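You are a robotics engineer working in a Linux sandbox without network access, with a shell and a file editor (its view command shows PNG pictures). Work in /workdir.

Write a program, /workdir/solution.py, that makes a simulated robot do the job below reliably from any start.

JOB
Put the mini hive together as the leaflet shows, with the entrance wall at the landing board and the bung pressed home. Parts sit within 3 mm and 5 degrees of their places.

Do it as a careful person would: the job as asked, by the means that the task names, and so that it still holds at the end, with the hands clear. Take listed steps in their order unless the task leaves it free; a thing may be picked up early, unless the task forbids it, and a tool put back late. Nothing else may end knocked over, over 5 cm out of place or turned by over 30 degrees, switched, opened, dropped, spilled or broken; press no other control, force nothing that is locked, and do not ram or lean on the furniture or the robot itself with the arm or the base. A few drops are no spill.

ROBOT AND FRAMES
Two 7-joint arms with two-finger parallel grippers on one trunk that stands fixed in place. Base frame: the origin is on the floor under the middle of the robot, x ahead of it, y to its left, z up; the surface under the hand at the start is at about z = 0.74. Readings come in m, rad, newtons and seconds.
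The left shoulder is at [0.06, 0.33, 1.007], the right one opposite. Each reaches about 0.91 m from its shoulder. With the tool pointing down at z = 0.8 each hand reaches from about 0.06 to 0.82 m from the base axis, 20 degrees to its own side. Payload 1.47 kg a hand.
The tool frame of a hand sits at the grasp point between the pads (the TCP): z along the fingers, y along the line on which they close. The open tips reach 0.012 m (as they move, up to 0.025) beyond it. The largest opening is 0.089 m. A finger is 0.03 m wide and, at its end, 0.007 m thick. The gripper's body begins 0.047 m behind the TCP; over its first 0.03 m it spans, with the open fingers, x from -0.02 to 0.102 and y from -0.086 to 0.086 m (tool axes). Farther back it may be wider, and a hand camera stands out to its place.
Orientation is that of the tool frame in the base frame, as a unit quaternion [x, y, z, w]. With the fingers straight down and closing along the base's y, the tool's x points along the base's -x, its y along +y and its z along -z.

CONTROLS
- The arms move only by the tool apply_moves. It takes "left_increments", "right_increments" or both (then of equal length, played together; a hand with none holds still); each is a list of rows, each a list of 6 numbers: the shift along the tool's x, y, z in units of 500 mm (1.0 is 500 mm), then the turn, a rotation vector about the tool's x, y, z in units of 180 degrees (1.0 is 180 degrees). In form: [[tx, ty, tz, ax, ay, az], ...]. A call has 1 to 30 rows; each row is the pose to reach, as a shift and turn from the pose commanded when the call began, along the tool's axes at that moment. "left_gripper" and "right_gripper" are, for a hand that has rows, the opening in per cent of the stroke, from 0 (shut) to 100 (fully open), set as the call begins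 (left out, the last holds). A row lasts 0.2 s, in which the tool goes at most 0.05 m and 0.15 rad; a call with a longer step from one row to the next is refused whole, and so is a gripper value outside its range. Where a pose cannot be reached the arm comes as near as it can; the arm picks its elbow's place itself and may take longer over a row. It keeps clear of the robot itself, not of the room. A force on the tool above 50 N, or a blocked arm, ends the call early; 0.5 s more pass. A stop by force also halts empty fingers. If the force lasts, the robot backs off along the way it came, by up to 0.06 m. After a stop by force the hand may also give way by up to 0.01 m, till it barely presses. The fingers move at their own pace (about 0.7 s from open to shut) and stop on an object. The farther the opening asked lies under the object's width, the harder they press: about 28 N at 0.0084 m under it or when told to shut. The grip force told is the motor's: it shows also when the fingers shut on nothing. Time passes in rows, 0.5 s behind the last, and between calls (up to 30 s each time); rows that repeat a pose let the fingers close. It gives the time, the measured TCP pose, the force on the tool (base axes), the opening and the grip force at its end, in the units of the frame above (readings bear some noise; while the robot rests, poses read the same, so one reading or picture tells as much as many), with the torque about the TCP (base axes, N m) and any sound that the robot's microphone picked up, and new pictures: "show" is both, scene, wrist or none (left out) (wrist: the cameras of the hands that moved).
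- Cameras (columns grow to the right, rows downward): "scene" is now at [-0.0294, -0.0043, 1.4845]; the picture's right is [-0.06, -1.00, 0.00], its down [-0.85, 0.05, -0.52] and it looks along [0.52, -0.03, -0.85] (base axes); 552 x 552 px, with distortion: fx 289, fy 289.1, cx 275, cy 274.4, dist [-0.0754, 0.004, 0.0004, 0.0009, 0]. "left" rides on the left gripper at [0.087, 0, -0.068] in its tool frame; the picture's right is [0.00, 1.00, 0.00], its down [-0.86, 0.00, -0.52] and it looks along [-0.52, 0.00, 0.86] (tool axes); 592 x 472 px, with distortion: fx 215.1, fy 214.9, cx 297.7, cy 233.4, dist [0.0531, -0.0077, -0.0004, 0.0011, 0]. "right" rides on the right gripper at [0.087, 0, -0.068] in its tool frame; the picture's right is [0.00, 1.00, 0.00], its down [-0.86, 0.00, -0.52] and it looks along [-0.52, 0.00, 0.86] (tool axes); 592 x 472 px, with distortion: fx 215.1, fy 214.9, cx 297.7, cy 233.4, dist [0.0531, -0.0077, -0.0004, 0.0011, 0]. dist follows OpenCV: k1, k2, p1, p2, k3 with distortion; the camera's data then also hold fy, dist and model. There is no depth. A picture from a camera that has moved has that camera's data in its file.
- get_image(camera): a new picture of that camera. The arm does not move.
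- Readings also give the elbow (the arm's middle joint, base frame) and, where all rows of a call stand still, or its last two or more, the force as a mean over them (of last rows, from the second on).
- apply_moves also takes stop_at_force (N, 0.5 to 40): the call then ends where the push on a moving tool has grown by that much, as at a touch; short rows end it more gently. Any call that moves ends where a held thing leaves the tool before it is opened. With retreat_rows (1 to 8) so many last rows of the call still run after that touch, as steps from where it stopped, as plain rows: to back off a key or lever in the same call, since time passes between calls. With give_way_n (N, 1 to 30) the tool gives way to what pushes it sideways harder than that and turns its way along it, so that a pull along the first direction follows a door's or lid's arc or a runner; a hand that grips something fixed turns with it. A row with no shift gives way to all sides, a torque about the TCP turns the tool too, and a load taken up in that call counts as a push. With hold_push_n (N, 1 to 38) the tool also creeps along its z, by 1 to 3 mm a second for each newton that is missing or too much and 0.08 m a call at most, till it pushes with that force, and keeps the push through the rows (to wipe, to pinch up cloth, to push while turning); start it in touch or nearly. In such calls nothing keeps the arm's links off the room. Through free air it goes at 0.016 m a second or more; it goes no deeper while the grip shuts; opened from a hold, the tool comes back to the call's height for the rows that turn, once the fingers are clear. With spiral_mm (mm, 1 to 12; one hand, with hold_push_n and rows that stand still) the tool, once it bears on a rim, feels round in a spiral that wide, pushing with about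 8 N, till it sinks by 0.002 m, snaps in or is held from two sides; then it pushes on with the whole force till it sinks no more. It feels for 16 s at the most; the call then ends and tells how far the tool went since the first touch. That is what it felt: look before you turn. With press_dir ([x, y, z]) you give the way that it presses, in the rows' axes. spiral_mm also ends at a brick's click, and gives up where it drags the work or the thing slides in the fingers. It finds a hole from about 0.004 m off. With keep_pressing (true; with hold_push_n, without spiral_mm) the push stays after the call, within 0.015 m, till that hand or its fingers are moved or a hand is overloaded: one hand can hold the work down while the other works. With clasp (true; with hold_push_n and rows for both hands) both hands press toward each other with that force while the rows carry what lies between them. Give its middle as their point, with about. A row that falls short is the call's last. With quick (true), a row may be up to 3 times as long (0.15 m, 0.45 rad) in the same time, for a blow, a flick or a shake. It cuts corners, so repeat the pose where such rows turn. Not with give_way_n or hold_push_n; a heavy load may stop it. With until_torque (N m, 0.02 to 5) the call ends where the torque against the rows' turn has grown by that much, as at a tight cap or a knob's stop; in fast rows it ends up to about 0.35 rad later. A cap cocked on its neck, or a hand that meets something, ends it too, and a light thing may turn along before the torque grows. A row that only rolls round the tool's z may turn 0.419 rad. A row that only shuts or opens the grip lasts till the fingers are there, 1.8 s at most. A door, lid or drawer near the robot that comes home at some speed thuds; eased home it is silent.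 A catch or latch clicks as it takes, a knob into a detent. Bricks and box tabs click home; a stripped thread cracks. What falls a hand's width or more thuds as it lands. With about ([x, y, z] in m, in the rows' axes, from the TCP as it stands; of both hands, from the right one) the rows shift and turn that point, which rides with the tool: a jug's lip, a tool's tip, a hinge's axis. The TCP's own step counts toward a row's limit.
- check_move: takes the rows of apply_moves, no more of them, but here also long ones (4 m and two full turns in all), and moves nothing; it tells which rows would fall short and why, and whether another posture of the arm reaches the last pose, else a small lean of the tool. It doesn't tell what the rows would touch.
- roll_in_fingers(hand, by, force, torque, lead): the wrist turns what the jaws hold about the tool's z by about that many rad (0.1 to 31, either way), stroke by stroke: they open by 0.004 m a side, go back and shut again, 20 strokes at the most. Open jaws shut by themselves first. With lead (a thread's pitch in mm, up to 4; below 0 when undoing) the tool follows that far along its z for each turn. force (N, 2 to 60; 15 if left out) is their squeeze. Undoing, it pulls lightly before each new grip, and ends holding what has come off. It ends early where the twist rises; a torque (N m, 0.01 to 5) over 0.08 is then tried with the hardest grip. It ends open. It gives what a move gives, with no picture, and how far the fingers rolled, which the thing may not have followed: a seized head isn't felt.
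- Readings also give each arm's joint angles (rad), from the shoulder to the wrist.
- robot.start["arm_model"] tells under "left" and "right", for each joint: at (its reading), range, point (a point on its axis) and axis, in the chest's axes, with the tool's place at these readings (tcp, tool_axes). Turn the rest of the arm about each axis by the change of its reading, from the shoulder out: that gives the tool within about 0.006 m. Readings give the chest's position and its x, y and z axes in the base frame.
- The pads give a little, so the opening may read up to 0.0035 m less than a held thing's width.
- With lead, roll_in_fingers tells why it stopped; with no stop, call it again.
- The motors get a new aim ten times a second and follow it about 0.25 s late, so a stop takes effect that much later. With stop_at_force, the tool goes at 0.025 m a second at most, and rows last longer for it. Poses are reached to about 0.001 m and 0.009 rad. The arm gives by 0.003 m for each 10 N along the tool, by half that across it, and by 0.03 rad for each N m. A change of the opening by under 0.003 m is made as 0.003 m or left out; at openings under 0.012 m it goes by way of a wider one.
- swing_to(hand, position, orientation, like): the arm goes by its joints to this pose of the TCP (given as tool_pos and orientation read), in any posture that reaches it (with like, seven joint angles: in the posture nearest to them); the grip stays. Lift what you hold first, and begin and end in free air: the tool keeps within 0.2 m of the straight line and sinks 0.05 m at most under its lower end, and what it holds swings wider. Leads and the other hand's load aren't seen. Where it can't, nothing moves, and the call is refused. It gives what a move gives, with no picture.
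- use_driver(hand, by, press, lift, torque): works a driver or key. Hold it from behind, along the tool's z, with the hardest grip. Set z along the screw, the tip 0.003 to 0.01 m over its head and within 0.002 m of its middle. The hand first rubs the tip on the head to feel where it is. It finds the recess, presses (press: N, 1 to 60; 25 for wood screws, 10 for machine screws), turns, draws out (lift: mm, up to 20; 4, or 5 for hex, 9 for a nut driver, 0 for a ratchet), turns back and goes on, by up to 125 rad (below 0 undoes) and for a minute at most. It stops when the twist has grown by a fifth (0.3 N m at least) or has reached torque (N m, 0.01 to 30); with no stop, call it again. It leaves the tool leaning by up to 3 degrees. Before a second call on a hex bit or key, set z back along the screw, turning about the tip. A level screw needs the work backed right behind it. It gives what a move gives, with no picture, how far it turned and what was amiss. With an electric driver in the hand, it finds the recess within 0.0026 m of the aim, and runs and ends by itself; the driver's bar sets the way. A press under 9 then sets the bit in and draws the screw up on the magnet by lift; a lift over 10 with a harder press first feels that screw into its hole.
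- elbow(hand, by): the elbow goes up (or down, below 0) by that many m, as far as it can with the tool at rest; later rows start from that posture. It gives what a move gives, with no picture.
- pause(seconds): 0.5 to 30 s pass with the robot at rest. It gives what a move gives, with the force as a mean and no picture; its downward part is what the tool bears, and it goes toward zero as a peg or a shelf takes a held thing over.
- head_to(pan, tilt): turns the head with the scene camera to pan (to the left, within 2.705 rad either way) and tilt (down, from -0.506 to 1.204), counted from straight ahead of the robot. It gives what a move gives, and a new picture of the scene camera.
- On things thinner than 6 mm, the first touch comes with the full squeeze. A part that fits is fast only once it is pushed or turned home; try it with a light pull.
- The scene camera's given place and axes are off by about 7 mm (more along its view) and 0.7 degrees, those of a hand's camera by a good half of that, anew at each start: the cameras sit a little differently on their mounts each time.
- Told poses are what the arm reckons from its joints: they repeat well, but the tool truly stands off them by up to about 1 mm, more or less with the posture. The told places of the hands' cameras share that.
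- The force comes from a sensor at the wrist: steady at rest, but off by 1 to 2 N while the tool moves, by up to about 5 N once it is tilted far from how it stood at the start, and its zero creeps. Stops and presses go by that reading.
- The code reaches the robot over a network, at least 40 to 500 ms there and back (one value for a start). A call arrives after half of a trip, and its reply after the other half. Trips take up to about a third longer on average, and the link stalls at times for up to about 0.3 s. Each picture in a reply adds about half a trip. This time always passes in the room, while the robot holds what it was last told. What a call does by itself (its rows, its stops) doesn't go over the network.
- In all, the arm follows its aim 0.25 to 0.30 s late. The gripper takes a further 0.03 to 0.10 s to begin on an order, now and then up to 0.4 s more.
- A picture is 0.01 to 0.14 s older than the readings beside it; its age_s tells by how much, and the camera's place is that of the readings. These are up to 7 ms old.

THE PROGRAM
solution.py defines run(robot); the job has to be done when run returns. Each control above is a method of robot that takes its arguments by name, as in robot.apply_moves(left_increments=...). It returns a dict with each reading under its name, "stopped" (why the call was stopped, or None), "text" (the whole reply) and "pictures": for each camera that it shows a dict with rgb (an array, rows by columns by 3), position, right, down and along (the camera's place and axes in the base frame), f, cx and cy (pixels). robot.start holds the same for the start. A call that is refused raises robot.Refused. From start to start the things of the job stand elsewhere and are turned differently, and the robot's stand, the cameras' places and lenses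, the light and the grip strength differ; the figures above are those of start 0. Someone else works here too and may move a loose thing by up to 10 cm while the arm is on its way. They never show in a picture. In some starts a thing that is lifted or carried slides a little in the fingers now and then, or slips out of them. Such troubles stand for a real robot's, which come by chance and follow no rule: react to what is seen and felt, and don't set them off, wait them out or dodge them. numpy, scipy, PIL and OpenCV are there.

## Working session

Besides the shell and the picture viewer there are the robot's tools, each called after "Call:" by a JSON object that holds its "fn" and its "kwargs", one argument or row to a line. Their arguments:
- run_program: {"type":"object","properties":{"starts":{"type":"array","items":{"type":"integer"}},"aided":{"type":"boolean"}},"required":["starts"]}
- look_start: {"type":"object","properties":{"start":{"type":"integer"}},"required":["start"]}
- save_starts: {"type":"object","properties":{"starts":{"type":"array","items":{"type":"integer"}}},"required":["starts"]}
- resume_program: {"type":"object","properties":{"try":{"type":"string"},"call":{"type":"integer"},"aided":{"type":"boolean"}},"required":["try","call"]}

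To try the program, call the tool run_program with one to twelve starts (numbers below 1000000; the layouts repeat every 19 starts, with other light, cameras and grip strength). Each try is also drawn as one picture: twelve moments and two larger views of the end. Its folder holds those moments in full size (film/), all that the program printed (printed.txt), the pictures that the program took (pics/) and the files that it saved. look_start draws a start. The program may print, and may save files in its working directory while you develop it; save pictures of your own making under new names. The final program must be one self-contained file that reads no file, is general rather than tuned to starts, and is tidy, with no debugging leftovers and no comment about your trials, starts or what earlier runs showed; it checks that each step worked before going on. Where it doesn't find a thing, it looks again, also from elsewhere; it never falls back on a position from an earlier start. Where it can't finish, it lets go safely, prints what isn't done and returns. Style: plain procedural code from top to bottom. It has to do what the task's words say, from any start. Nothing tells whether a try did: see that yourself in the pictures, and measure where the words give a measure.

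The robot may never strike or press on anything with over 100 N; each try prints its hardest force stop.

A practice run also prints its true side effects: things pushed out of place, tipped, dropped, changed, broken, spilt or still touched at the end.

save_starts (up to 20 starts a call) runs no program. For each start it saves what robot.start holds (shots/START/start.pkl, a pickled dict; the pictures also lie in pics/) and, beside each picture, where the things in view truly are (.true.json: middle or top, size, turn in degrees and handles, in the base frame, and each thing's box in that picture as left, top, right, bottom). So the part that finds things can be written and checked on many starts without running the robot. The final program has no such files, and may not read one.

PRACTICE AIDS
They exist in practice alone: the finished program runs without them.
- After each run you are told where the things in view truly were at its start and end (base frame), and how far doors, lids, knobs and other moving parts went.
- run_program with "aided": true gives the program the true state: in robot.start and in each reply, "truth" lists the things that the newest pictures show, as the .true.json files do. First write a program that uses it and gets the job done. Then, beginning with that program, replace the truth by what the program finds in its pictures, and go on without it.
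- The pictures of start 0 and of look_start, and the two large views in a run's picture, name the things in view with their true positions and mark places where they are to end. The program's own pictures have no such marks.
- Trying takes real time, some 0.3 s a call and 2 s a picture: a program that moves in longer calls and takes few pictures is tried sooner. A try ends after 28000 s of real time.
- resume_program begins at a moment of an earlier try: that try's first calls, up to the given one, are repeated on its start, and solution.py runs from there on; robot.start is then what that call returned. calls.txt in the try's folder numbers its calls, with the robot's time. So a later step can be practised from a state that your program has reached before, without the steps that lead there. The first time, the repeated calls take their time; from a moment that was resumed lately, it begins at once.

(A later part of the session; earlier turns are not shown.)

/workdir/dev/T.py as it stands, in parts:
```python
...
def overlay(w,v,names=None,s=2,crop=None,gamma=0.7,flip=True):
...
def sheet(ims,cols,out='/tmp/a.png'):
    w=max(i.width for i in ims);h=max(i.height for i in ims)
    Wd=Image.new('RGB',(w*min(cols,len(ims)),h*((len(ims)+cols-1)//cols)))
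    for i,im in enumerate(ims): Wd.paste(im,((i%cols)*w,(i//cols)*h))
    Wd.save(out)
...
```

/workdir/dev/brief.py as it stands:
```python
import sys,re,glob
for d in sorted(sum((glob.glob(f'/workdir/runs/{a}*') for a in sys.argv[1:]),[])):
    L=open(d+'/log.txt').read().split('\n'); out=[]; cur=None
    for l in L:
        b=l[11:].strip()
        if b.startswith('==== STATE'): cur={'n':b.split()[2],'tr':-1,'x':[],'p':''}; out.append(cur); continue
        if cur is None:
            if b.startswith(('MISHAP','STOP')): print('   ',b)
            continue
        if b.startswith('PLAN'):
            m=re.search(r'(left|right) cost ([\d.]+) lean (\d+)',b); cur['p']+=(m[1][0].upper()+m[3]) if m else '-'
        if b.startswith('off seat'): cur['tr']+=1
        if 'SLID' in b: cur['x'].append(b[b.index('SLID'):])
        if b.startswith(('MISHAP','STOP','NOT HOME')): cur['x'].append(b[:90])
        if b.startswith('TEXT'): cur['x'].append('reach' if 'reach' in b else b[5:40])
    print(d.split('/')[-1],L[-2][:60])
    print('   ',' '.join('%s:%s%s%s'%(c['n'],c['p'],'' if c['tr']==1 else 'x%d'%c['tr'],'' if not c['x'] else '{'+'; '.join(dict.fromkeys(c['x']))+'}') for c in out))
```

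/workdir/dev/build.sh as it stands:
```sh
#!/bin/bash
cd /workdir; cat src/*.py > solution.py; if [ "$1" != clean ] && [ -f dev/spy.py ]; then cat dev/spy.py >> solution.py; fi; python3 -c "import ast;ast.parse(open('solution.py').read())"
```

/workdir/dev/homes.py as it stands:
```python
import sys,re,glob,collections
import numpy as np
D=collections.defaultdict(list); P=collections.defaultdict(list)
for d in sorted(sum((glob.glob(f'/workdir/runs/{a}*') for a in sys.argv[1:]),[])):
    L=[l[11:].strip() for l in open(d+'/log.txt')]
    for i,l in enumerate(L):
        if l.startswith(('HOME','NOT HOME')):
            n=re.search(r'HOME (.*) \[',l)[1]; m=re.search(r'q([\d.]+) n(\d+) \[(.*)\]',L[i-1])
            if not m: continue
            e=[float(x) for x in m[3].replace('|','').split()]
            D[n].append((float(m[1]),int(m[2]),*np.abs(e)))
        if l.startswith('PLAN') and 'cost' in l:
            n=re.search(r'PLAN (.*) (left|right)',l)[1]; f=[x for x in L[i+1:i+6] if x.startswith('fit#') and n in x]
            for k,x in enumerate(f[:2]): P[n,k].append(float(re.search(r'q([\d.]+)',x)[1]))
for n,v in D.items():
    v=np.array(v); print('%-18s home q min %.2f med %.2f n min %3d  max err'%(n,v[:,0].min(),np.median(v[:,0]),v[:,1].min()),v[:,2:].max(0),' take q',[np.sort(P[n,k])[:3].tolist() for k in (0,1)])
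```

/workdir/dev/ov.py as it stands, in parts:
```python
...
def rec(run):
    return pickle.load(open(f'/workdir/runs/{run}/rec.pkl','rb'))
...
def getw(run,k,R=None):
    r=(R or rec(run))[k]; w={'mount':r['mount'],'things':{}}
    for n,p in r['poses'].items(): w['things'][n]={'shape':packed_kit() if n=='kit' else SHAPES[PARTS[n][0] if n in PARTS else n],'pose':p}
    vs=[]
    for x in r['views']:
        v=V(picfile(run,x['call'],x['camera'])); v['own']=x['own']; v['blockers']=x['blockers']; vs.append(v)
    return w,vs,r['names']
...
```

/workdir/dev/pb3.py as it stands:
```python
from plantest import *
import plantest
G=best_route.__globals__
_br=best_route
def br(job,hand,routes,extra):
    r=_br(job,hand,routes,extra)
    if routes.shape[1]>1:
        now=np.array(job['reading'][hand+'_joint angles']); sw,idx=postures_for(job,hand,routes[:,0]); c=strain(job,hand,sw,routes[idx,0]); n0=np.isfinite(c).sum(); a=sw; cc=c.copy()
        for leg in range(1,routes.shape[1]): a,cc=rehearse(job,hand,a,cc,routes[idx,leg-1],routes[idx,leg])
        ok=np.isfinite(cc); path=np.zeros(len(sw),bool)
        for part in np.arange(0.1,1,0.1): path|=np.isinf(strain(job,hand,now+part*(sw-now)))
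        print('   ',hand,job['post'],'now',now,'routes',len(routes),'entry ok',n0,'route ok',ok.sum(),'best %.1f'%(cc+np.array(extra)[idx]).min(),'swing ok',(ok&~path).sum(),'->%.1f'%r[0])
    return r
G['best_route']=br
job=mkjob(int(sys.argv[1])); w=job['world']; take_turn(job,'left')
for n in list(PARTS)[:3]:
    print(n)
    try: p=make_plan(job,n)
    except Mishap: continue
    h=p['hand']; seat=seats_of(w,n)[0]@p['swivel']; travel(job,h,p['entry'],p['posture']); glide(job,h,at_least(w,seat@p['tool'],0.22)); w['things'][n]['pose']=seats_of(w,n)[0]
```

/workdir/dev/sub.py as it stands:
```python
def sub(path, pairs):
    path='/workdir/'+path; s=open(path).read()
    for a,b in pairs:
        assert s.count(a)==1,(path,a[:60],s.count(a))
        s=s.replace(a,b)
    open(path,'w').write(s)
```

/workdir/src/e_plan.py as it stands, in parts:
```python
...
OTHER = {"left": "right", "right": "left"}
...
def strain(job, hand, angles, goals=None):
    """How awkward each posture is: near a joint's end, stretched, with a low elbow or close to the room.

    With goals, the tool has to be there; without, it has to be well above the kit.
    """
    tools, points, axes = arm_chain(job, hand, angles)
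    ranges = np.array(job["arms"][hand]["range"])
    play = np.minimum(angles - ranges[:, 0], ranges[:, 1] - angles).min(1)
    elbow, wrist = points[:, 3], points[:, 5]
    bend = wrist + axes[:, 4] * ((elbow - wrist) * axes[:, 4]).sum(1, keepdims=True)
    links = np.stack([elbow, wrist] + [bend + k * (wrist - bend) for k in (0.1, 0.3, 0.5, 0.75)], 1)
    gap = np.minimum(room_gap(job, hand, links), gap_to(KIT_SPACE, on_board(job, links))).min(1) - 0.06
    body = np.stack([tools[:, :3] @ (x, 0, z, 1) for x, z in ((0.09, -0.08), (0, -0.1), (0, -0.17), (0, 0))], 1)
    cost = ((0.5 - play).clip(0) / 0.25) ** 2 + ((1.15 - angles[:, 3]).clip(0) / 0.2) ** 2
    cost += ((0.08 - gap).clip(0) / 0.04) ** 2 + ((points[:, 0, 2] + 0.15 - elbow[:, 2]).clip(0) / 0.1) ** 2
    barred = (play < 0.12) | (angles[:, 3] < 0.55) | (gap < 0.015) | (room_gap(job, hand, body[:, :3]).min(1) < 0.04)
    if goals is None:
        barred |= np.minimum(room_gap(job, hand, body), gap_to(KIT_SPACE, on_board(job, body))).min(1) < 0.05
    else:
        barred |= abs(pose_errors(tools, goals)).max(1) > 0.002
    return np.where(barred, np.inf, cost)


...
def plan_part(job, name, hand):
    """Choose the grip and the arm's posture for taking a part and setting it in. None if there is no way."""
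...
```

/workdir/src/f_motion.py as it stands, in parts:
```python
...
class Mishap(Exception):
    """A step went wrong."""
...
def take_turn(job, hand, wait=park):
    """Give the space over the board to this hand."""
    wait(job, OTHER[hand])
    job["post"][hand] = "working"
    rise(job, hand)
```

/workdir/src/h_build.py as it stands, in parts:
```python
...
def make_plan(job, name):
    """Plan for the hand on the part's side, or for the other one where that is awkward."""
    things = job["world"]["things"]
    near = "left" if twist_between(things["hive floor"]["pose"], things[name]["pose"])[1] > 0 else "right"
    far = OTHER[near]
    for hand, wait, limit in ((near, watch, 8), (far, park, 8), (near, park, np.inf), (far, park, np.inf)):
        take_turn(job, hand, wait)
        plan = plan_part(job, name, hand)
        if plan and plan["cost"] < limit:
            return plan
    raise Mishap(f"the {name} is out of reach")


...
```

```bash
cd /workdir/dev; python3 - <<'E'
from sub import sub
sub('src/e_plan.py',[
('''    """How awkward each posture is: near a joint's end, stretched, with a low elbow or close to the room.
''','''    """How awkward each posture is: near a joint's end, stretched, twisted, with a low elbow or close to the room.
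'''),
('''    barred = (play''','''    cost += ((abs(angles[:, [0, 2]]).max(1) - 1.9).clip(0) / 0.25) ** 2
    barred = (play'''),
])
E
./build.sh; python3 pb3.py 14;  timeout 550 python3 plantest.py 0 2 5 7 8 10 & timeout 550 python3 plantest.py 11 12 14 15 16 17; wait
```

```text
entrance wall
    left {'left': 'working', 'right': 'watching'} now [ 0.63 -0.4  -0.26  2.02 -0.1   1.5  -2.74] routes 91 entry ok 236 route ok 148 best 1.7 swing ok 147 ->2.1
plain long wall
    left {'left': 'working', 'right': 'watching'} now [ 0.72  0.73 -0.32  1.1   0.63  1.19 -1.28] routes 73 entry ok 108 route ok 3 best 21.2 swing ok 2 ->23.5
    right {'left': 'parked', 'right': 'working'} now [ 1.46 -0.96 -1.21  2.17 -0.82  1.14 -2.45] routes 73 entry ok 0 route ok 0 best inf swing ok 0 ->inf
    left {'left': 'working', 'right': 'parked'} now [ 0.32 -1.14 -0.48  2.38 -0.45  1.83 -0.8 ] routes 73 entry ok 108 route ok 3 best 21.2 swing ok 3 ->23.2
first short wall
    left {'left': 'working', 'right': 'watching'} now [-0.02  1.23  0.93  0.72  0.12  1.05 -1.37] routes 50 entry ok 110 route ok 18 best 7.8 swing ok 6 ->8.2
    right {'left': 'parked', 'right': 'working'} now [ 1.45 -0.93 -1.21  2.17 -0.79  1.12 -2.46] routes 50 entry ok 0 route ok 0 best inf swing ok 0 ->inf
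    left {'left': 'working', 'right': 'parked'} now [-0.4  -0.94 -0.18  2.42 -0.14  1.65 -1.3 ] routes 50 entry ok 110 route ok 18 best 7.8 swing ok 18 ->9.2
 0 [ 0.42 -0.05]  L0/0 L0/0 L1/0 L0/0 L2/22 L3/12 L3/12 L3/12 L3/12 L4/0s R2/12 R!20/1s R2/0s 23s
11 [ 0.52 -0.1 ]  L0/0 L3/34 L5/24s L0/0 L3/22s L3/0 L3/12 L2/12 L3/12 L5/24 R3/0s R3/14 R0/0 25s
 2 [ 0.47 -0.05]  L1/12 L1/12 L2/12 L1/0 L2/22 L3/0 L2/0 L2/0 L4/0s L3/12 R1/0 R3/14 R0/0 24s
12 [ 0.47 -0.2 ]  L1/12 L3/34 R!2/12 L1/12 L1/30 L4/12 L3/12 L4/24 L6/34 R!3/0 R1/0 R3/0 R0/0 25s
 5 [ 0.57 -0.1 ]  L1/12 L7/43 L5/34 L1/12 L1/22 L3/12 L3/12 L4/24 L4/24 L6/34 R1/0 R3/0 R0/0 25s
14 [ 0.62 -0.1 ]  L2/24 L!23/58s L!9/43s L2/12 L1/22 L6/24s L4/24 L5/34 L6/34 R!5/12 R1/0 R4/14 R5/12 30s
 7 [ 0.52 -0.2 ]  L2/24 L7/43 R!4/24s L1/12 L3/22s L5/24 L4/24 L5/34 R!2/0 R!3/0 R1/0 R4/14 R0/0 27s
15 [ 0.47 -0.15]  L0/0 L2/24 L4/34 L0/0 L1/22 L3/0 L3/12 L3/12 L4/24 L5/24 R1/0 R3/0 R0/0 20s
16 [ 0.52 -0.15]  L1/12 L5/34 L7/34 L1/12 L3/22s L4/12 L3/12 L4/24 L4/24 L7/34 R1/0 R7/8 R0/0 17s
 8 [ 0.47 -0.15]  L0/0 L2/24 L4/34 L0/0 L3/22s L3/0 L3/12 L3/12 L5/12 L6/24 R3/0s R3/0 R0/0 19s
17 [ 0.47 -0.15]  L0/0 L2/24 L4/34 L0/0 L1/22 L3/0 L3/12 L3/12 L4/24 L6/24 R1/0 R3/0 R0/0 20s
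10 [ 0.57 -0.2 ]  L3/34 R!6/34s R!4/34s L2/24 L3/30s L5/24 L5/34 L8/34 R!2/0 R!3/0 R1/0 R6/14 R1/0 22s
```

```bash
cd /workdir/dev; python3 - <<'E'
from sub import sub
sub('src/h_build.py',[
('''    far = OTHER[near]
    for hand, wait, limit in ((near, watch, 8), (far, park, 8), (near, park, np.inf), (far, park, np.inf)):
        take_turn(job, hand, wait)
        plan = plan_part(job, name, hand)
        if plan and plan["cost"] < limit:
            return plan
    raise Mishap(f"the {name} is out of reach")
''','''    far, costs = OTHER[near], {}
    for hand, wait in ((near, watch), (far, park), (near, park)):
        take_turn(job, hand, wait)
        plan = plan_part(job, name, hand)
        costs[hand] = plan["cost"] if plan else np.inf
        if costs[hand] < 9:
            return plan
    if costs[far] < costs[near]:
        take_turn(job, far)
        plan = plan_part(job, name, far)
    if not plan:
        raise Mishap(f"the {name} is out of reach")
    return plan
''')])
E
./build.sh; python3 plantest.py 0
```

```text
 0 [ 0.42 -0.05]  L0/0 L0/0 L1/0 L0/0 L2/22 L3/12 L3/12 L3/12 L3/12 L4/0s R2/12 L!9/27s R0/0s 18s
```

Call:
{"fn": "run_program", "kwargs": {
  "starts": [1,3,4,6,7,9,11,12,13,16,18,19],
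  "aided": true
}}

```text
start 1: the program ran to its end; ended at 162 s after 87 calls; force stops 0; side effects: none; picture: runs/015_start1/film.png
truly, at the start (base frame, m): entrance wall middle [0.474, 0.035, 0.802], turned -90.0 degrees; short wall middle [0.51, 0.213, 0.802], turned -90.0 degrees; plain long wall middle [0.546, 0.035, 0.802], turned 90.0 degrees; short wall middle [0.51, 0.161, 0.802], turned -90.0 degrees; wax frame middle [0.325, 0.205, 0.797], turned -90.0 degrees; wax frame middle [0.325, 0.149, 0.797], turned -90.0 degrees; wax frame middle [0.325, 0.093, 0.797], turned -90.0 degrees; wax frame middle [0.325, 0.037, 0.797], turned -90.0 degrees; frame feeder middle [0.325, -0.019, 0.797], turned -90.0 degrees; entrance gate middle [0.295, -0.16, 0.77], turned -90.0 degrees; crown board middle [0.323, -0.49, 0.761], turned -90.0 degrees; hive roof middle [0.51, -0.49, 0.791], turned -90.0 degrees; cork bung middle [0.269, -0.287, 0.759], turned 142.0 degrees; hive floor middle [0.471, -0.2, 0.813], turned -90.0 degrees; mini hive work board middle [0.42, -0.2, 0.753], turned -90.0 degrees
truly, at the end (base frame, m): entrance wall middle [0.433, -0.201, 0.824], turned -90.0 degrees; short wall middle [0.51, 0.213, 0.802], turned -90.0 degrees; plain long wall middle [0.545, 0.035, 0.802], turned 90.0 degrees; short wall middle [0.51, 0.161, 0.802], turned -90.0 degrees; wax frame middle [0.325, 0.205, 0.797], turned -90.0 degrees; wax frame middle [0.325, 0.149, 0.797], turned -90.0 degrees; wax frame middle [0.325, 0.093, 0.797], turned -90.0 degrees; wax frame middle [0.325, 0.037, 0.797], turned -90.0 degrees; frame feeder middle [0.325, -0.019, 0.797], turned -90.0 degrees; entrance gate middle [0.295, -0.16,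 0.77], turned -90.0 degrees; crown board middle [0.323, -0.49, 0.761], turned -90.0 degrees; hive roof middle [0.51, -0.49, 0.791], turned -90.0 degrees; cork bung middle [0.269, -0.287, 0.759], turned 142.0 degrees
Starting over: the plain long wall sits askew in the fingers.
Stopped: the plain long wall is out of reach. Not put in: plain long wall, first short wall, second short wall, entrance gate, first wax frame, second wax frame, third wax frame, fourth wax frame, frame feeder, crown board, cork bung, hive roof.

start 3: the program ran to its end; ended at 336 s after 214 calls; force stops 0; side effects: none; picture: runs/015_start3/film.png
truly, at the start (base frame, m): entrance wall middle [0.474, 0.035, 0.802], turned -90.0 degrees; short wall middle [0.51, 0.213, 0.802], turned -90.0 degrees; plain long wall middle [0.546, 0.035, 0.802], turned 90.0 degrees; short wall middle [0.51, 0.161, 0.802], turned -90.0 degrees; wax frame middle [0.325, 0.205, 0.797], turned -90.0 degrees; wax frame middle [0.325, 0.149, 0.797], turned -90.0 degrees; wax frame middle [0.325, 0.093, 0.797], turned -90.0 degrees; wax frame middle [0.325, 0.037, 0.797], turned -90.0 degrees; frame feeder middle [0.325, -0.019, 0.797], turned -90.0 degrees; entrance gate middle [0.295, -0.16, 0.77], turned -90.0 degrees; crown board middle [0.323, -0.49, 0.761], turned -90.0 degrees; hive roof middle [0.51, -0.49, 0.791], turned -90.0 degrees; cork bung middle [0.331, -0.301, 0.759], turned -108.0 degrees; hive floor middle [0.471, -0.2, 0.813], turned -90.0 degrees; mini hive work board middle [0.42, -0.2, 0.753], turned -90.0 degrees; little blue t-shirt middle [0.736, 0.183, 0.775], its own corners (two of the hem, then the upper outer ends) [[0.661, 0.185, 0.742], [0.727,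 0.19, 0.741], [0.789, 0.092, 0.741], [0.678, 0.265, 0.741]], the middle of its top edge [0.826, 0.16, 0.742], 21% lying open
truly, at the end (base frame, m): entrance wall middle [0.433, -0.201, 0.824], turned -90.0 degrees; short wall middle [0.491, -0.108, 0.824], turned -90.0 degrees; plain long wall middle [0.549, -0.201, 0.824], turned 90.0 degrees; short wall middle [0.49, -0.293, 0.824], turned -90.0 degrees; wax frame middle [0.325, 0.205, 0.797], turned -90.0 degrees; wax frame middle [0.325, 0.149, 0.797], turned -90.0 degrees; wax frame middle [0.325, 0.093, 0.797], turned -90.0 degrees; wax frame middle [0.325, 0.037, 0.797], turned -90.0 degrees; frame feeder middle [0.325, -0.019, 0.797], turned -90.0 degrees; entrance gate middle [0.335, -0.168, 0.752], turned -90.0 degrees; crown board middle [0.323, -0.49, 0.761], turned -90.0 degrees; hive roof middle [0.51, -0.49, 0.791], turned -90.0 degrees; cork bung middle [0.331, -0.301, 0.759], turned -108.0 degrees
Starting over: the left hand did not get where it should: stopped in row 4 (left hand): the held thing left the tool; the commanded pose is now the measured one.
Stopped: the entrance gate is out of reach. Not put in: entrance gate, first wax frame, second wax frame, third wax frame, fourth wax frame, frame feeder, crown board, cork bung, hive roof.

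start 4: the program ran to its end; ended at 647 s after 417 calls; force stops 0; side effects: none; picture: runs/015_start4/film.png
truly, at the start (base frame, m): entrance wall middle [0.624, 0.085, 0.802], turned -90.0 degrees; short wall middle [0.66, 0.263, 0.802], turned -90.0 degrees; plain long wall middle [0.696, 0.085, 0.802], turned 90.0 degrees; short wall middle [0.66, 0.211, 0.802], turned -90.0 degrees; wax frame middle [0.475, 0.255, 0.797], turned -90.0 degrees; wax frame middle [0.475, 0.199, 0.797], turned -90.0 degrees; wax frame middle [0.475, 0.143, 0.797], turned -90.0 degrees; wax frame middle [0.475, 0.087, 0.797], turned -90.0 degrees; frame feeder middle [0.475, 0.031, 0.797], turned -90.0 degrees; entrance gate middle [0.445, -0.11, 0.77], turned -90.0 degrees; crown board middle [0.473, -0.44, 0.761], turned -90.0 degrees; hive roof middle [0.66, -0.44, 0.791], turned -90.0 degrees; cork bung middle [0.475, -0.246, 0.759], turned -152.0 degrees; mini hive work board middle [0.57, -0.15, 0.753], turned -90.0 degrees; hive floor middle [0.621, -0.15, 0.813], turned -90.0 degrees
truly, at the end (base frame, m): entrance wall middle [0.582, -0.148, 0.824], turned -90.0 degrees; short wall middle [0.64, -0.057, 0.824], turned -90.0 degrees; short wall middle [0.641, -0.24, 0.824], turned -90.0 degrees; entrance gate middle [0.562, -0.149, 0.792], turned -90.0 degrees; hive roof middle [0.64, -0.149, 0.906], turned -90.0 degrees
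The hive is built.

start 6: the program ran to its end; ended at 628 s after 430 calls; force stops 0; side effects: none; picture: runs/015_start6/film.png
truly, at the start (base frame, m): entrance wall middle [0.474, 0.035, 0.802], turned -90.0 degrees; short wall middle [0.51, 0.213, 0.802], turned -90.0 degrees; plain long wall middle [0.546, 0.035, 0.802], turned 90.0 degrees; short wall middle [0.51, 0.161, 0.802], turned -90.0 degrees; wax frame middle [0.325, 0.205, 0.797], turned -90.0 degrees; wax frame middle [0.325, 0.149, 0.797], turned -90.0 degrees; wax frame middle [0.325, 0.093, 0.797], turned -90.0 degrees; wax frame middle [0.325, 0.037, 0.797], turned -90.0 degrees; frame feeder middle [0.325, -0.019, 0.797], turned -90.0 degrees; entrance gate middle [0.295, -0.16, 0.77], turned -90.0 degrees; crown board middle [0.334, -0.525, 0.761], turned 90.0 degrees; hive roof middle [0.51, -0.49, 0.791], turned -90.0 degrees; cork bung middle [0.288, -0.343, 0.759], turned 55.0 degrees; hive floor middle [0.471, -0.2, 0.813], turned -90.0 degrees; mini hive work board middle [0.42, -0.2, 0.753], turned -90.0 degrees; little blue t-shirt middle [0.736, 0.183, 0.775], its own corners (two of the hem, then the upper outer ends) [[0.661, 0.185, 0.742], [0.727, 0.19, 0.741], [0.789, 0.092, 0.741], [0.678, 0.265, 0.741]], the middle of its top edge [0.826, 0.16, 0.742], 21% lying open
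truly, at the end (base frame, m): entrance wall middle [0.433, -0.199, 0.824], turned -90.0 degrees; short wall middle [0.491, -0.107, 0.824], turned -90.0 degrees; short wall middle [0.492, -0.291, 0.824], turned -90.0 degrees; entrance gate middle [0.412, -0.2, 0.792], turned -90.0 degrees; hive roof middle [0.49, -0.2, 0.906], turned -90.0 degrees
The hive is built.

start 7: the program ran to its end; ended at 300 s after 164 calls; force stops 0; side effects: none; picture: runs/015_start7/film.png
truly, at the start (base frame, m): entrance wall middle [0.574, 0.035, 0.802], turned -90.0 degrees; short wall middle [0.61, 0.213, 0.802], turned -90.0 degrees; plain long wall middle [0.646, 0.035, 0.802], turned 90.0 degrees; short wall middle [0.61, 0.161, 0.802], turned -90.0 degrees; wax frame middle [0.425, 0.205, 0.797], turned -90.0 degrees; wax frame middle [0.425, 0.149, 0.797], turned -90.0 degrees; wax frame middle [0.425, 0.093, 0.797], turned -90.0 degrees; wax frame middle [0.425, 0.037, 0.797], turned -90.0 degrees; frame feeder middle [0.425, -0.019, 0.797], turned -90.0 degrees; entrance gate middle [0.395, -0.16, 0.77], turned -90.0 degrees; crown board middle [0.423, -0.49, 0.761], turned -90.0 degrees; hive roof middle [0.61, -0.49, 0.791], turned -90.0 degrees; cork bung middle [0.322, -0.264, 0.749], turned -20.0 degrees; hive floor middle [0.571, -0.2, 0.813], turned -90.0 degrees; mini hive work board middle [0.52, -0.2, 0.753], turned -90.0 degrees
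truly, at the end (base frame, m): entrance wall middle [0.533, -0.201, 0.824], turned -90.0 degrees; short wall middle [0.606, 0.145, 0.808], turned -90.0 degrees; plain long wall middle [0.648, -0.201, 0.824], turned 90.0 degrees; short wall middle [0.591, -0.292, 0.824], turned -90.0 degrees; wax frame middle [0.425, 0.205, 0.797], turned -90.0 degrees; wax frame middle [0.425, 0.149, 0.797], turned -90.0 degrees; wax frame middle [0.425, 0.093, 0.797], turned -90.0 degrees; wax frame middle [0.425, 0.037, 0.797], turned -90.0 degrees; frame feeder middle [0.425, -0.019, 0.797], turned -90.0 degrees; entrance gate middle [0.395, -0.16, 0.77], turned -90.0 degrees; crown board middle [0.423, -0.49, 0.761], turned -90.0 degrees; hive roof middle [0.61, -0.49, 0.791], turned -90.0 degrees; cork bung middle [0.322, -0.264, 0.749], turned -20.0 degrees
Starting over: the left hand did not get where it should: stopped in row 4 (left hand): the held thing left the tool; the commanded pose is now the measured one.
Stopped: the second short wall is out of reach. Not put in: second short wall, entrance gate, first wax frame, second wax frame, third wax frame, fourth wax frame, frame feeder, crown board, cork bung, hive roof.

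start 9: the program ran to its end; ended at 774 s after 481 calls; force stops 0; side effects: none; picture: runs/015_start9/film.png
truly, at the start (base frame, m): entrance wall middle [0.524, 0.035, 0.802], turned -90.0 degrees; short wall middle [0.56, 0.213, 0.802], turned -90.0 degrees; plain long wall middle [0.596, 0.035, 0.802], turned 90.0 degrees; short wall middle [0.56, 0.161, 0.802], turned -90.0 degrees; wax frame middle [0.375, 0.205, 0.797], turned -90.0 degrees; wax frame middle [0.375, 0.149, 0.797], turned -90.0 degrees; wax frame middle [0.375, 0.093, 0.797], turned -90.0 degrees; wax frame middle [0.375, 0.037, 0.797], turned -90.0 degrees; frame feeder middle [0.375, -0.019, 0.797], turned -90.0 degrees; entrance gate middle [0.345, -0.16, 0.77], turned -90.0 degrees; crown board middle [0.373, -0.49, 0.761], turned -90.0 degrees; hive roof middle [0.56, -0.49, 0.791], turned -90.0 degrees; cork bung middle [0.276, -0.277, 0.751], turned -173.0 degrees; hive floor middle [0.521, -0.2, 0.813], turned -90.0 degrees; mini hive work board middle [0.47, -0.2, 0.753], turned -90.0 degrees; little blue t-shirt middle [0.786, 0.183, 0.775], its own corners (two of the hem, then the upper outer ends) [[0.711, 0.185, 0.742], [0.777, 0.19, 0.741], [0.839, 0.092, 0.741], [0.728, 0.266, 0.741]], the middle of its top edge [0.876, 0.16, 0.742], 21% lying open
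truly, at the end (base frame, m): entrance wall middle [0.483, -0.199, 0.824], turned -90.0 degrees; short wall middle [0.54, -0.108, 0.824], turned -90.0 degrees; short wall middle [0.542, -0.292, 0.824], turned -90.0 degrees; entrance gate middle [0.461, -0.2, 0.792], turned -90.0 degrees; hive roof middle [0.541, -0.2, 0.906], turned -90.0 degrees
Starting over: the right hand did not get where it should: stopped in row 5 (right hand): the held thing left the tool; the commanded pose is now the measured one.
The hive is built.

start 11: the program ran to its end; ended at 646 s after 424 calls; force stops 0; side effects: none; picture: runs/015_start11/film.png
truly, at the start (base frame, m): entrance wall middle [0.574, 0.135, 0.802], turned -90.0 degrees; short wall middle [0.61, 0.313, 0.802], turned -90.0 degrees; plain long wall middle [0.646, 0.135, 0.802], turned 90.0 degrees; short wall middle [0.61, 0.261, 0.802], turned -90.0 degrees; wax frame middle [0.425, 0.305, 0.797], turned -90.0 degrees; wax frame middle [0.425, 0.249, 0.797], turned -90.0 degrees; wax frame middle [0.425, 0.193, 0.797], turned -90.0 degrees; wax frame middle [0.425, 0.137, 0.797], turned -90.0 degrees; frame feeder middle [0.425, 0.081, 0.797], turned -90.0 degrees; entrance gate middle [0.395, -0.06, 0.77], turned -90.0 degrees; crown board middle [0.423, -0.39, 0.761], turned -90.0 degrees; hive roof middle [0.61, -0.39, 0.791], turned -90.0 degrees; cork bung middle [0.349, -0.241, 0.759], turned -46.0 degrees; hive floor middle [0.571, -0.1, 0.813], turned -90.0 degrees; mini hive work board middle [0.52, -0.1, 0.753], turned -90.0 degrees
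truly, at the end (base frame, m): entrance wall middle [0.533, -0.099, 0.824], turned -90.0 degrees; short wall middle [0.59, -0.007, 0.824], turned -90.0 degrees; short wall middle [0.591, -0.191, 0.824], turned -90.0 degrees; entrance gate middle [0.512, -0.1, 0.792], turned -90.0 degrees; hive roof middle [0.592, -0.1, 0.906], turned -90.0 degrees
The hive is built.

start 12: the program ran to its end; ended at 827 s after 473 calls; force stops 0; side effects: none; picture: runs/015_start12/film.png
truly, at the start (base frame, m): entrance wall middle [0.524, 0.035, 0.802], turned -90.0 degrees; short wall middle [0.56, 0.213, 0.802], turned -90.0 degrees; plain long wall middle [0.596, 0.035, 0.802], turned 90.0 degrees; short wall middle [0.56, 0.161, 0.802], turned -90.0 degrees; wax frame middle [0.375, 0.205, 0.797], turned -90.0 degrees; wax frame middle [0.375, 0.149, 0.797], turned -90.0 degrees; wax frame middle [0.375, 0.093, 0.797], turned -90.0 degrees; wax frame middle [0.375, 0.037, 0.797], turned -90.0 degrees; frame feeder middle [0.375, -0.019, 0.797], turned -90.0 degrees; entrance gate middle [0.345, -0.16, 0.77], turned -90.0 degrees; crown board middle [0.335, -0.462, 0.761], turned 94.0 degrees; hive roof middle [0.56, -0.49, 0.791], turned -90.0 degrees; cork bung middle [0.383, -0.315, 0.759], turned 144.0 degrees; hive floor middle [0.521, -0.2, 0.813], turned -90.0 degrees; mini hive work board middle [0.47, -0.2, 0.753], turned -90.0 degrees
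truly, at the end (base frame, m): entrance wall middle [0.483, -0.199, 0.824], turned -90.0 degrees; short wall middle [0.542, -0.107, 0.824], turned -90.0 degrees; short wall middle [0.541, -0.291, 0.824], turned -90.0 degrees; entrance gate middle [0.462, -0.2, 0.792], turned -90.0 degrees; hive roof middle [0.542, -0.2, 0.906], turned -90.0 degrees
Starting over: the right hand did not get where it should: stopped in row 5 (right hand): the held thing left the tool; the commanded pose is now the measured one.
The hive is built.

start 13: the program ran to its end; ended at 650 s after 407 calls; force stops 0; side effects: none; picture: runs/015_start13/film.png
truly, at the start (base frame, m): entrance wall middle [0.474, 0.035, 0.802], turned -90.0 degrees; short wall middle [0.51, 0.213, 0.802], turned -90.0 degrees; plain long wall middle [0.546, 0.035, 0.802], turned 90.0 degrees; short wall middle [0.51, 0.161, 0.802], turned -90.0 degrees; wax frame middle [0.325, 0.205, 0.797], turned -90.0 degrees; wax frame middle [0.325, 0.149, 0.797], turned -90.0 degrees; wax frame middle [0.325, 0.093, 0.797], turned -90.0 degrees; wax frame middle [0.325, 0.037, 0.797], turned -90.0 degrees; frame feeder middle [0.325, -0.019, 0.797], turned -90.0 degrees; entrance gate middle [0.295, -0.16, 0.77], turned -90.0 degrees; crown board middle [0.323, -0.49, 0.761], turned -90.0 degrees; hive roof middle [0.51, -0.49, 0.791], turned -90.0 degrees; cork bung middle [0.25, -0.283, 0.759], turned 81.0 degrees; hive floor middle [0.471, -0.2, 0.813], turned -90.0 degrees; mini hive work board middle [0.42, -0.2, 0.753], turned -90.0 degrees; little blue t-shirt middle [0.736, 0.183, 0.775], its own corners (two of the hem, then the upper outer ends) [[0.661, 0.185, 0.742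], [0.727, 0.19, 0.741], [0.789, 0.092, 0.741], [0.678, 0.265, 0.741]], the middle of its top edge [0.826, 0.16, 0.742], 21% lying open
truly, at the end (base frame, m): entrance wall middle [0.433, -0.199, 0.825], turned -90.0 degrees; short wall middle [0.492, -0.108, 0.824], turned -90.0 degrees; short wall middle [0.491, -0.291, 0.824], turned -90.0 degrees; entrance gate middle [0.412, -0.199, 0.792], turned -90.0 degrees; hive roof middle [0.491, -0.199, 0.906], turned -90.0 degrees
The hive is built.

start 16: the program ran to its end; ended at 846 s after 445 calls; force stops 0; side effects: none; picture: runs/015_start16/film.png
truly, at the start (base frame, m): entrance wall middle [0.574, 0.085, 0.802], turned -90.0 degrees; short wall middle [0.61, 0.263, 0.802], turned -90.0 degrees; plain long wall middle [0.646, 0.085, 0.802], turned 90.0 degrees; short wall middle [0.61, 0.211, 0.802], turned -90.0 degrees; wax frame middle [0.425, 0.255, 0.797], turned -90.0 degrees; wax frame middle [0.425, 0.199, 0.797], turned -90.0 degrees; wax frame middle [0.425, 0.143, 0.797], turned -90.0 degrees; wax frame middle [0.425, 0.087, 0.797], turned -90.0 degrees; frame feeder middle [0.425, 0.031, 0.797], turned -90.0 degrees; entrance gate middle [0.395, -0.11, 0.77], turned -90.0 degrees; crown board middle [0.423, -0.44, 0.761], turned -90.0 degrees; hive roof middle [0.61, -0.44, 0.791], turned -90.0 degrees; cork bung middle [0.329, -0.223, 0.754], turned 38.0 degrees; mini hive work board middle [0.52, -0.15, 0.753], turned -90.0 degrees; hive floor middle [0.571, -0.15, 0.813], turned -90.0 degrees
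truly, at the end (base frame, m): entrance wall middle [0.533, -0.15, 0.824], turned -90.0 degrees; short wall middle [0.59, -0.059, 0.824], turned -90.0 degrees; short wall middle [0.592, -0.242, 0.824], turned -90.0 degrees; entrance gate middle [0.512, -0.151, 0.792], turned -90.0 degrees; hive roof middle [0.592, -0.15, 0.906], turned -89.0 degrees
Starting over: the second short wall sits askew in the fingers.
The hive is built.

start 18: the program ran to its end; ended at 677 s after 446 calls; force stops 0; side effects: none; picture: runs/015_start18/film.png
truly, at the start (base frame, m): entrance wall middle [0.624, 0.135, 0.802], turned -90.0 degrees; short wall middle [0.66, 0.313, 0.802], turned -90.0 degrees; plain long wall middle [0.696, 0.135, 0.802], turned 90.0 degrees; short wall middle [0.66, 0.261, 0.802], turned -90.0 degrees; wax frame middle [0.475, 0.305, 0.797], turned -90.0 degrees; wax frame middle [0.475, 0.249, 0.797], turned -90.0 degrees; wax frame middle [0.475, 0.193, 0.797], turned -90.0 degrees; wax frame middle [0.475, 0.137, 0.797], turned -90.0 degrees; frame feeder middle [0.475, 0.081, 0.797], turned -90.0 degrees; entrance gate middle [0.445, -0.06, 0.77], turned -90.0 degrees; crown board middle [0.473, -0.39, 0.761], turned -90.0 degrees; hive roof middle [0.66, -0.39, 0.791], turned -90.0 degrees; cork bung middle [0.396, -0.172, 0.759], turned -172.0 degrees; mini hive work board middle [0.57, -0.1, 0.753], turned -90.0 degrees; hive floor middle [0.621, -0.1, 0.813], turned -90.0 degrees
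truly, at the end (base frame, m): entrance wall middle [0.583, -0.099, 0.824], turned -90.0 degrees; short wall middle [0.64, -0.008, 0.824], turned -90.0 degrees; short wall middle [0.641, -0.191, 0.824], turned -90.0 degrees; entrance gate middle [0.561, -0.099, 0.792], turned -90.0 degrees; hive roof middle [0.641, -0.099, 0.906], turned -90.0 degrees
The hive is built.

start 19: the program ran to its end; ended at 860 s after 443 calls; force stops 0; side effects: none; picture: runs/015_start19/film.png
truly, at the start (base frame, m): entrance wall middle [0.474, 0.185, 0.802], turned -90.0 degrees; short wall middle [0.51, 0.363, 0.802], turned -90.0 degrees; plain long wall middle [0.546, 0.185, 0.802], turned 90.0 degrees; short wall middle [0.51, 0.311, 0.802], turned -90.0 degrees; wax frame middle [0.325, 0.355, 0.797], turned -90.0 degrees; wax frame middle [0.325, 0.299, 0.797], turned -90.0 degrees; wax frame middle [0.325, 0.243, 0.797], turned -90.0 degrees; wax frame middle [0.325, 0.187, 0.797], turned -90.0 degrees; frame feeder middle [0.325, 0.131, 0.797], turned -90.0 degrees; entrance gate middle [0.295, -0.01, 0.77], turned -90.0 degrees; crown board middle [0.295, -0.324, 0.761], turned 95.0 degrees; hive roof middle [0.51, -0.34, 0.791], turned -90.0 degrees; cork bung middle [0.233, -0.179, 0.756], turned 111.0 degrees; hive floor middle [0.471, -0.05, 0.813], turned -90.0 degrees; mini hive work board middle [0.42, -0.05, 0.753], turned -90.0 degrees; mini hive leaflet middle [0.772, -0.25, 0.873], turned -80.0 degrees
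truly, at the end (base frame, m): entrance wall middle [0.433, -0.049, 0.824], turned -90.0 degrees; short wall middle [0.492, 0.042, 0.824], turned -90.0 degrees; entrance gate middle [0.412, -0.05, 0.792], turned -90.0 degrees; hive roof middle [0.492, -0.049, 0.906], turned -89.0 degrees
Starting over: the left arm finds no way to the cork bung.
The hive is built.
```

```bash
cd /workdir; python3 dev/brief.py 015 | sed 's/the commanded pose is now the measured one//g; s/MISHAP the [a-z]* hand did not get where it should[^;}]*//g' | cut -c1-520; python3 dev/homes.py 015; for s in 3 7 9 12; do echo "=== $s"; grep -B4 -A12 "STOP apply_moves.*left the tool" runs/015_start$s/log.txt | cut -c1-140; done
```

```text
015_start1   87   162 real 224 s, cpu 23 s
    0:L0{SLID [0.3 -1.1 -3.2 | -0.14 -0.29 -0.00]} 1:L24---x-1{MISHAP the plain long wall sits askew in the fingers; MISHAP the plain long wall is out of reach}
015_start11  424   646 real 847 s, cpu 58 s
    0:L0 1:L24 2:L34{SLID [-2.3 0.6 0.9 | 0.05 0.23 -0.09]} 3:L0 4:L22x2 5:L0 6:L12 7:L12 8:L12 9:L24 10:R0 11:R14{heard: snap} 12:R0
015_start12  473   827 real 1000 s, cpu 64 s
    0:L12 1:L34 2:L43 3:L12 4:L22x3 5:L12{SLID [-1.1 0.2 -1.2 | 0.24 1.54 0.10]} 6:L12 7:L24 8:L34{SLID [0.3 0.2 1.7 | 0.27 -0.18 0.08]} 9:L43 10:R0 11:R0{heard: snap} 12:R0R1{STOP apply_moves stopped in row 5 (right hand): the held thing left the tool; the commande; heard: thud; ; NOT HOME hive roof [19.1 -290.0 -113.5 | -0.22 -0.10 0.02]}
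015_start13  407   650 real 842 s, cpu 58 s
    0:L0 1:L24 2:L34 3:L0{SLID [0.8 0.8 -12.8 | 0.05 0.12 0.07]} 4:L22x2 5:L0 6:L12 7:L12 8:L24 9:L34 10:R0 11:R28{heard: snap} 12:R1
015_start16  445   846 real 984 s, cpu 61 s
    0:L12 1:L34 2:L34 3:L0L12{MISHAP the second short wall sits askew in the fingers; SLID [-0.6 -1.5 2.3 | -0.00 -0.53 0.12]} 4:L22 5:L12 6:L12 7:L24 8:L24 9:L34 10:R0 11:R7{heard: snap} 12:R0
015_start18  446   677 real 872 s, cpu 60 s
    0:L12 1:L43x2 2:L34 3:L12 4:L22 5:L12 6:L12 7:L24 8:L24 9:L34 10:R0 11:R0{heard: snap} 12:R0
015_start19  443   860 real 1018 s, cpu 64 s
    0:L0 1:L0x2 2:L0 3:L0 4:L22 5:L12 6:L12 7:L12 8:L0{SLID [0.9 0.5 -6.8 | -0.07 0.10 -0.12]} 9:L0 10:R12{SLID [-0.9 -1.3 -6.2 | 1.60 -0.28 -0.08]} 11:-L28R2L26{STOP refused swing_to it found no way there; nothing moved; MISHAP the left arm finds no way to the cork bung; heard: snap} 12:R0
015_start3  214   336 real 435 s, cpu 32 s
    0:L0{SLID [0.5 -1.3 -5.7 | -0.26 -0.26 0.30]} 1:L24 2:L34x3{SLID [2.0 -0.6 -4.5 | -0.14 0.23 0.05]} 3:L0 4:L22---x-1{STOP apply_moves stopped in row 4 (left hand): the held thing left the tool; the commanded; ; NOT HOME entrance gate [-115.5 40.6 -22.2 | 0.10 0.22 0.09]; MISHAP the entrance gate is out of reach}
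015_start4  417   647 real 831 s, cpu 62 s
    0:L24{SLID [5.8 -1.0 -15.1 | -0.25 0.09 0.23]} 1:L43R43 2:L51R43 3:L12{SLID [0.6 -1.9 0.1 | 0.05 0.11 -0.14]} 4:L22 5:L24 6:L24 7:L24 8:L34 9:L43R0 10:R0 11:R0{heard: snap} 12:R0
015_start6  430   628 real 832 s, cpu 59 s
    0:L0 1:L24 2:L34 3:L0 4:L22x2 5:L0 6:L12 7:L12 8:L24 9:L34 10:R0 11:R14{heard: snap} 12:R1
015_start7  164   300 real 368 s, cpu 33 s
    0:L24 1:L43 2:L51R24 3:L12---x-1{STOP apply_moves stopped in row 4 (left hand): the held thing left the tool; the commanded; heard: thud; ; NOT HOME second short wall [19.2 321.2 -22.3 | 0.11 0.01 -0.05]; MISHAP the second short wall is out of reach}
015_start9  481   774 real 944 s, cpu 65 s
    0:L12 1:L34 2:L43R24{SLID [1.9 -0.9 -2.6 | 0.07 -0.47 -0.02]} 3:L24 4:L22x2 5:L12x2 6:L12 7:L24 8:L34 9:L43 10:R0 11:R22{heard: snap} 12:R1R0{STOP apply_moves stopped in row 5 (right hand): the held thing left the tool; the commande; heard: thud; ; NOT HOME hive roof [16.7 -290.3 -115.8 | -0.07 0.02 -0.46]}
entrance wall      home q min 0.83 med 0.92 n min 170  max err [0.9  0.7  0.7  0.45 0.29 0.08]  take q [[0.95, 0.95, 0.96], [0.92, 0.92, 0.94]]
plain long wall    home q min 0.81 med 0.85 n min 171  max err [0.7  0.9  0.3  0.42 0.53 0.13]  take q [[0.94, 0.96, 0.97], [0.93, 0.93, 0.94]]
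first short wall   home q min 0.80 med 0.89 n min  87  max err [0.7  0.8  0.9  0.71 0.36 0.21]  take q [[0.96, 0.97, 0.97], [0.91, 0.94, 0.95]]
=== 3
 180   272    fit#115 entrance gate q0.94 n36 [1.3 -1.1 0.0 | 0.00 0.00 0.06]
 182   274    fit#116 entrance gate q0.95 n62 [0.7 -0.4 0.6 | -0.00 0.00 0.22]
 184   277    lower free left 0.3 step 5 F [-0.1, 0.2, 0.4] M [-0.02, 0.0, 0.0]
 185   279    fingers 0.0 -> 70.0 F [0.1, 0.1, 0.4]
 188   283    STOP apply_moves stopped in row 4 (left hand): the held thing left the tool; the commanded pose is now the measured one
 188   283 MISHAP the left hand did not get where it should: stopped in row 4 (left hand): the held thing left the tool; the commanded pose 
 189   285    fingers 74.5 -> 75.2 F [-0.1, 0.2, 0.3]
 193   288    fit#117 hive floor q0.81 n290 [-0.2 -0.2 0.3 | -0.04 -0.04 0.10]
 193   288    fit#118 hive floor q0.81 n286 [-0.0 0.0 -0.0 | 0.00 -0.00 -0.00]
 193   288    own [-0.3 1.6 -0.6 | -0.05 0.08 -0.09]
 193   288    fit#119 entrance gate q0.29 n105 [0.1 0.1 0.1 | -0.16 -0.15 0.13]
 198   296    search#120 entrance gate q0.41 n250 [ 409.  -195.5  790.7] yaw -0.2 tilt 5.3 0.8s
 198   296 NOT HOME entrance gate [-115.5 40.6 -22.2 | 0.10 0.22 0.09]
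 202   309    swing right
 207   316    search#121 entrance gate q0.65 n135 [ 166.1 -251.4  745.9] yaw -0.2 tilt 3.9 1.1s
 210   325    fingers 0.0 -> 0.0 F [0.2, 0.2, 0.5]
 210   325 WATCH left watching [-260.2 233.3 300.0 | -4.75 155.59 -28.58] [ 0.4 -0.6  0.5  2.6  0.4  0.6 -2.5]
=== 7
 123   211    fit#93 second short wall q0.99 n48 [-0.0 -0.8 -0.1 | 0.00 -0.00 -0.06]
 125   213    fit#94 second short wall q0.98 n69 [-0.4 -0.3 -0.2 | 0.00 -0.00 0.09]
 127   217    lower free left -0.1 step 5 F [0.0, 0.5, 0.8] M [-0.07, 0.02, -0.01]
 128   218    fingers 0.0 -> 9.9 F [-0.2, 0.5, 0.8]
 131   222    STOP apply_moves stopped in row 4 (left hand): the held thing left the tool; the commanded pose is now the measured one
 131   222    TEXT heard: thud
 131   222 MISHAP the left hand did not get where it should: stopped in row 4 (left hand): the held thing left the tool; the commanded pose 
 132   223    fingers 14.5 -> 14.9 F [-0.3, 0.5, 0.8]
 136   227    fit#95 hive floor q0.81 n211 [1.0 -1.2 0.4 | 0.00 -0.01 0.05]
 136   227    fit#96 hive floor q0.82 n328 [-0.0 0.0 -0.0 | 0.00 -0.00 -0.00]
 136   227    own [-0.4 1.0 0.2 | -0.11 -0.08 -0.08]
 136   227    fit#97 second short wall q0.37 n65 [-0.2 0.0 0.2 | -0.08 0.02 -0.00]
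 139   238    swing left
 140   238    search#98 second short wall q0.45 n252 [ 575.8 -101.6  773. ] yaw -0.5 tilt 0.5 0.9s
 140   238 NOT HOME second short wall [19.2 321.2 -22.3 | 0.11 0.01 -0.05]
 145   252    swing left
 147   258    swing left
=== 9
 423   671    fit#219 hive roof q0.89 n240 [-0.3 0.5 0.3 | -0.02 0.20 0.14]
 425   673    fit#220 hive roof q0.87 n303 [-0.3 0.3 0.1 | -0.05 0.22 0.01]
 427   677    lower free left -0.5 step 5 F [-0.5, 0.0, 0.3] M [0.01, -0.08, 0.0]
 428   678    fingers 0.0 -> 16.0 F [1.0, -0.3, 0.1]
 430   681    STOP apply_moves stopped in row 5 (right hand): the held thing left the tool; the commanded pose is now the measured one
 430   681    TEXT heard: thud
 430   681 MISHAP the right hand did not get where it should: stopped in row 5 (right hand): the held thing left the tool; the commanded pos
 431   683    fingers 20.5 -> 20.8 F [-0.5, -0.1, -0.4]
 435   686    fit#221 crown board q0.00 n0 [0.0 0.0 0.0 | -0.00 0.00 -0.00]
 435   686    fit#222 hive floor q0.84 n165 [0.0 -0.0 -0.0 | -0.00 -0.00 0.00]
 435   686    own [0.3 0.3 -0.6 | -0.00 -0.04 0.04]
 435   686    fit#223 hive roof q0.36 n411 [0.0 0.0 -1.4 | -0.62 -0.32 0.08]
 436   692    swing right
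 438   698    swing right
 439   698    search#224 hive roof q0.43 n1005 [ 555.8 -184.2  878. ] yaw -0.2 tilt 0.3 1.5s
 439   698 NOT HOME hive roof [16.7 -290.3 -115.8 | -0.07 0.02 -0.46]
 445   715    swing right
=== 12
 415   714    fit#218 hive roof q0.88 n235 [-0.9 -0.1 0.7 | -0.04 0.16 -0.05]
 417   716    fit#219 hive roof q0.86 n304 [-0.0 -0.2 0.3 | -0.02 0.25 0.00]
 419   720    lower free left -0.1 step 5 F [0.0, 0.7, -0.3] M [-0.11, 0.0, -0.01]
 420   722    fingers 0.0 -> 16.1 F [0.0, 0.7, 0.1]
 422   725    STOP apply_moves stopped in row 5 (right hand): the held thing left the tool; the commanded pose is now the measured one
 422   725    TEXT heard: thud
 422   725 MISHAP the right hand did not get where it should: stopped in row 5 (right hand): the held thing left the tool; the commanded pos
 423   727    fingers 20.5 -> 20.8 F [0.0, 0.6, -0.4]
 427   730    fit#220 crown board q0.00 n0 [0.0 0.0 0.0 | 0.00 0.00 -0.00]
 427   730    fit#221 hive floor q0.78 n181 [0.0 0.0 -0.0 | -0.00 -0.00 0.00]
 427   730    own [-0.6 0.2 -0.8 | 0.01 -0.15 0.03]
 427   730    fit#222 hive roof q0.40 n416 [0.5 -0.7 -1.3 | 0.38 0.18 -0.02]
 428   737    swing right
 430   744    swing right
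 431   744    search#223 hive roof q0.44 n1056 [ 555.6 -197.3  878.1] yaw -0.5 tilt 0.3 1.1s
 431   744 NOT HOME hive roof [19.1 -290.0 -113.5 | -0.22 -0.10 0.02]
 437   762    swing rightTraceback (most recent call last):
  File "/workdir/dev/homes.py", line 16, in <module>
    v=np.array(v); print('%-18s home q min %.2f med %.2f n min %3d  max err'%(n,v[:,0].min(),np.median(v[:,0]),v[:,1].min()),v[:,2:].max(0),' take q',[np.sort(P[n,k])[:3].tolist() for k in (0,1)])
ValueError: setting an array element with a sequence. The requested array has an inhomogeneous shape after 1 dimensions. The detected shape was (11,) + inhomogeneous part.
```

```bash
cd /workdir/dev; sed -n '/NOT HOME/,$p' ../runs/015_start7/log.txt | cut -c1-150 | head -20; python3 - <<'E'
import sys,re; sys.path.insert(0,'/workdir/dev')
from ov import *
ims=[]
for run,k,idx in (('015_start7',99,(0,1,2)),('015_start3',120,(0,2,3))):
    R=rec(run); w,vs,n=getw(run,k,R)
    for i in idx: ims.append(overlay(w,vs[min(i,len(vs)-1)],n,s=1))
    print([(t['name'],t['centre'],t['tilt'],t['yaw']) for t in R[k]['truth'] if t['name'] in ('short wall','entrance gate')] if isinstance(R[k]['truth'],list) else R[k]['truth'])
sheet(ims,3)
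E
```

```text
 140   238 NOT HOME second short wall [19.2 321.2 -22.3 | 0.11 0.01 -0.05]
 145   252    swing left
 147   258    swing left
 148   258    search#99 second short wall q0.50 n234 [608.4 130.1 752.3] yaw -0.2 tilt 3.1 1.1s
 154   276    swing right
 156   282    swing right
 157   282    search#100 second short wall q0.66 n221 [ 654.  -703.9  750.2] yaw -2.4 tilt 0.5 2.0s
 160   290    fingers 0.0 -> 0.0 F [-0.6, 0.3, 0.5]
 160   290 WATCH left watching [-260.1 234.2 300.0 | -11.50 164.42 -20.91] [ 0.3 -0.3  0.4  2.3  0.2  0.7 -2.5]
 160   290 PLAN second short wall right None
 161   293 PLAN second short wall left None
 163   298 PLAN second short wall right None
 163   298 MISHAP the second short wall is out of reach
 164   300 real 368 s, cpu 33 s
[('short wall', [0.606, 0.145, 0.808], 21, -90.0), ('short wall', [0.591, -0.292, 0.824], 0, -90.0), ('entrance gate', [0.395, -0.16, 0.77], 0, -90.0)]
[('short wall', [0.491, -0.108, 0.824], 0, -90.0), ('short wall', [0.49, -0.293, 0.824], 0, -90.0), ('entrance gate', [0.335, -0.168, 0.752], 90, -90.0)]
```

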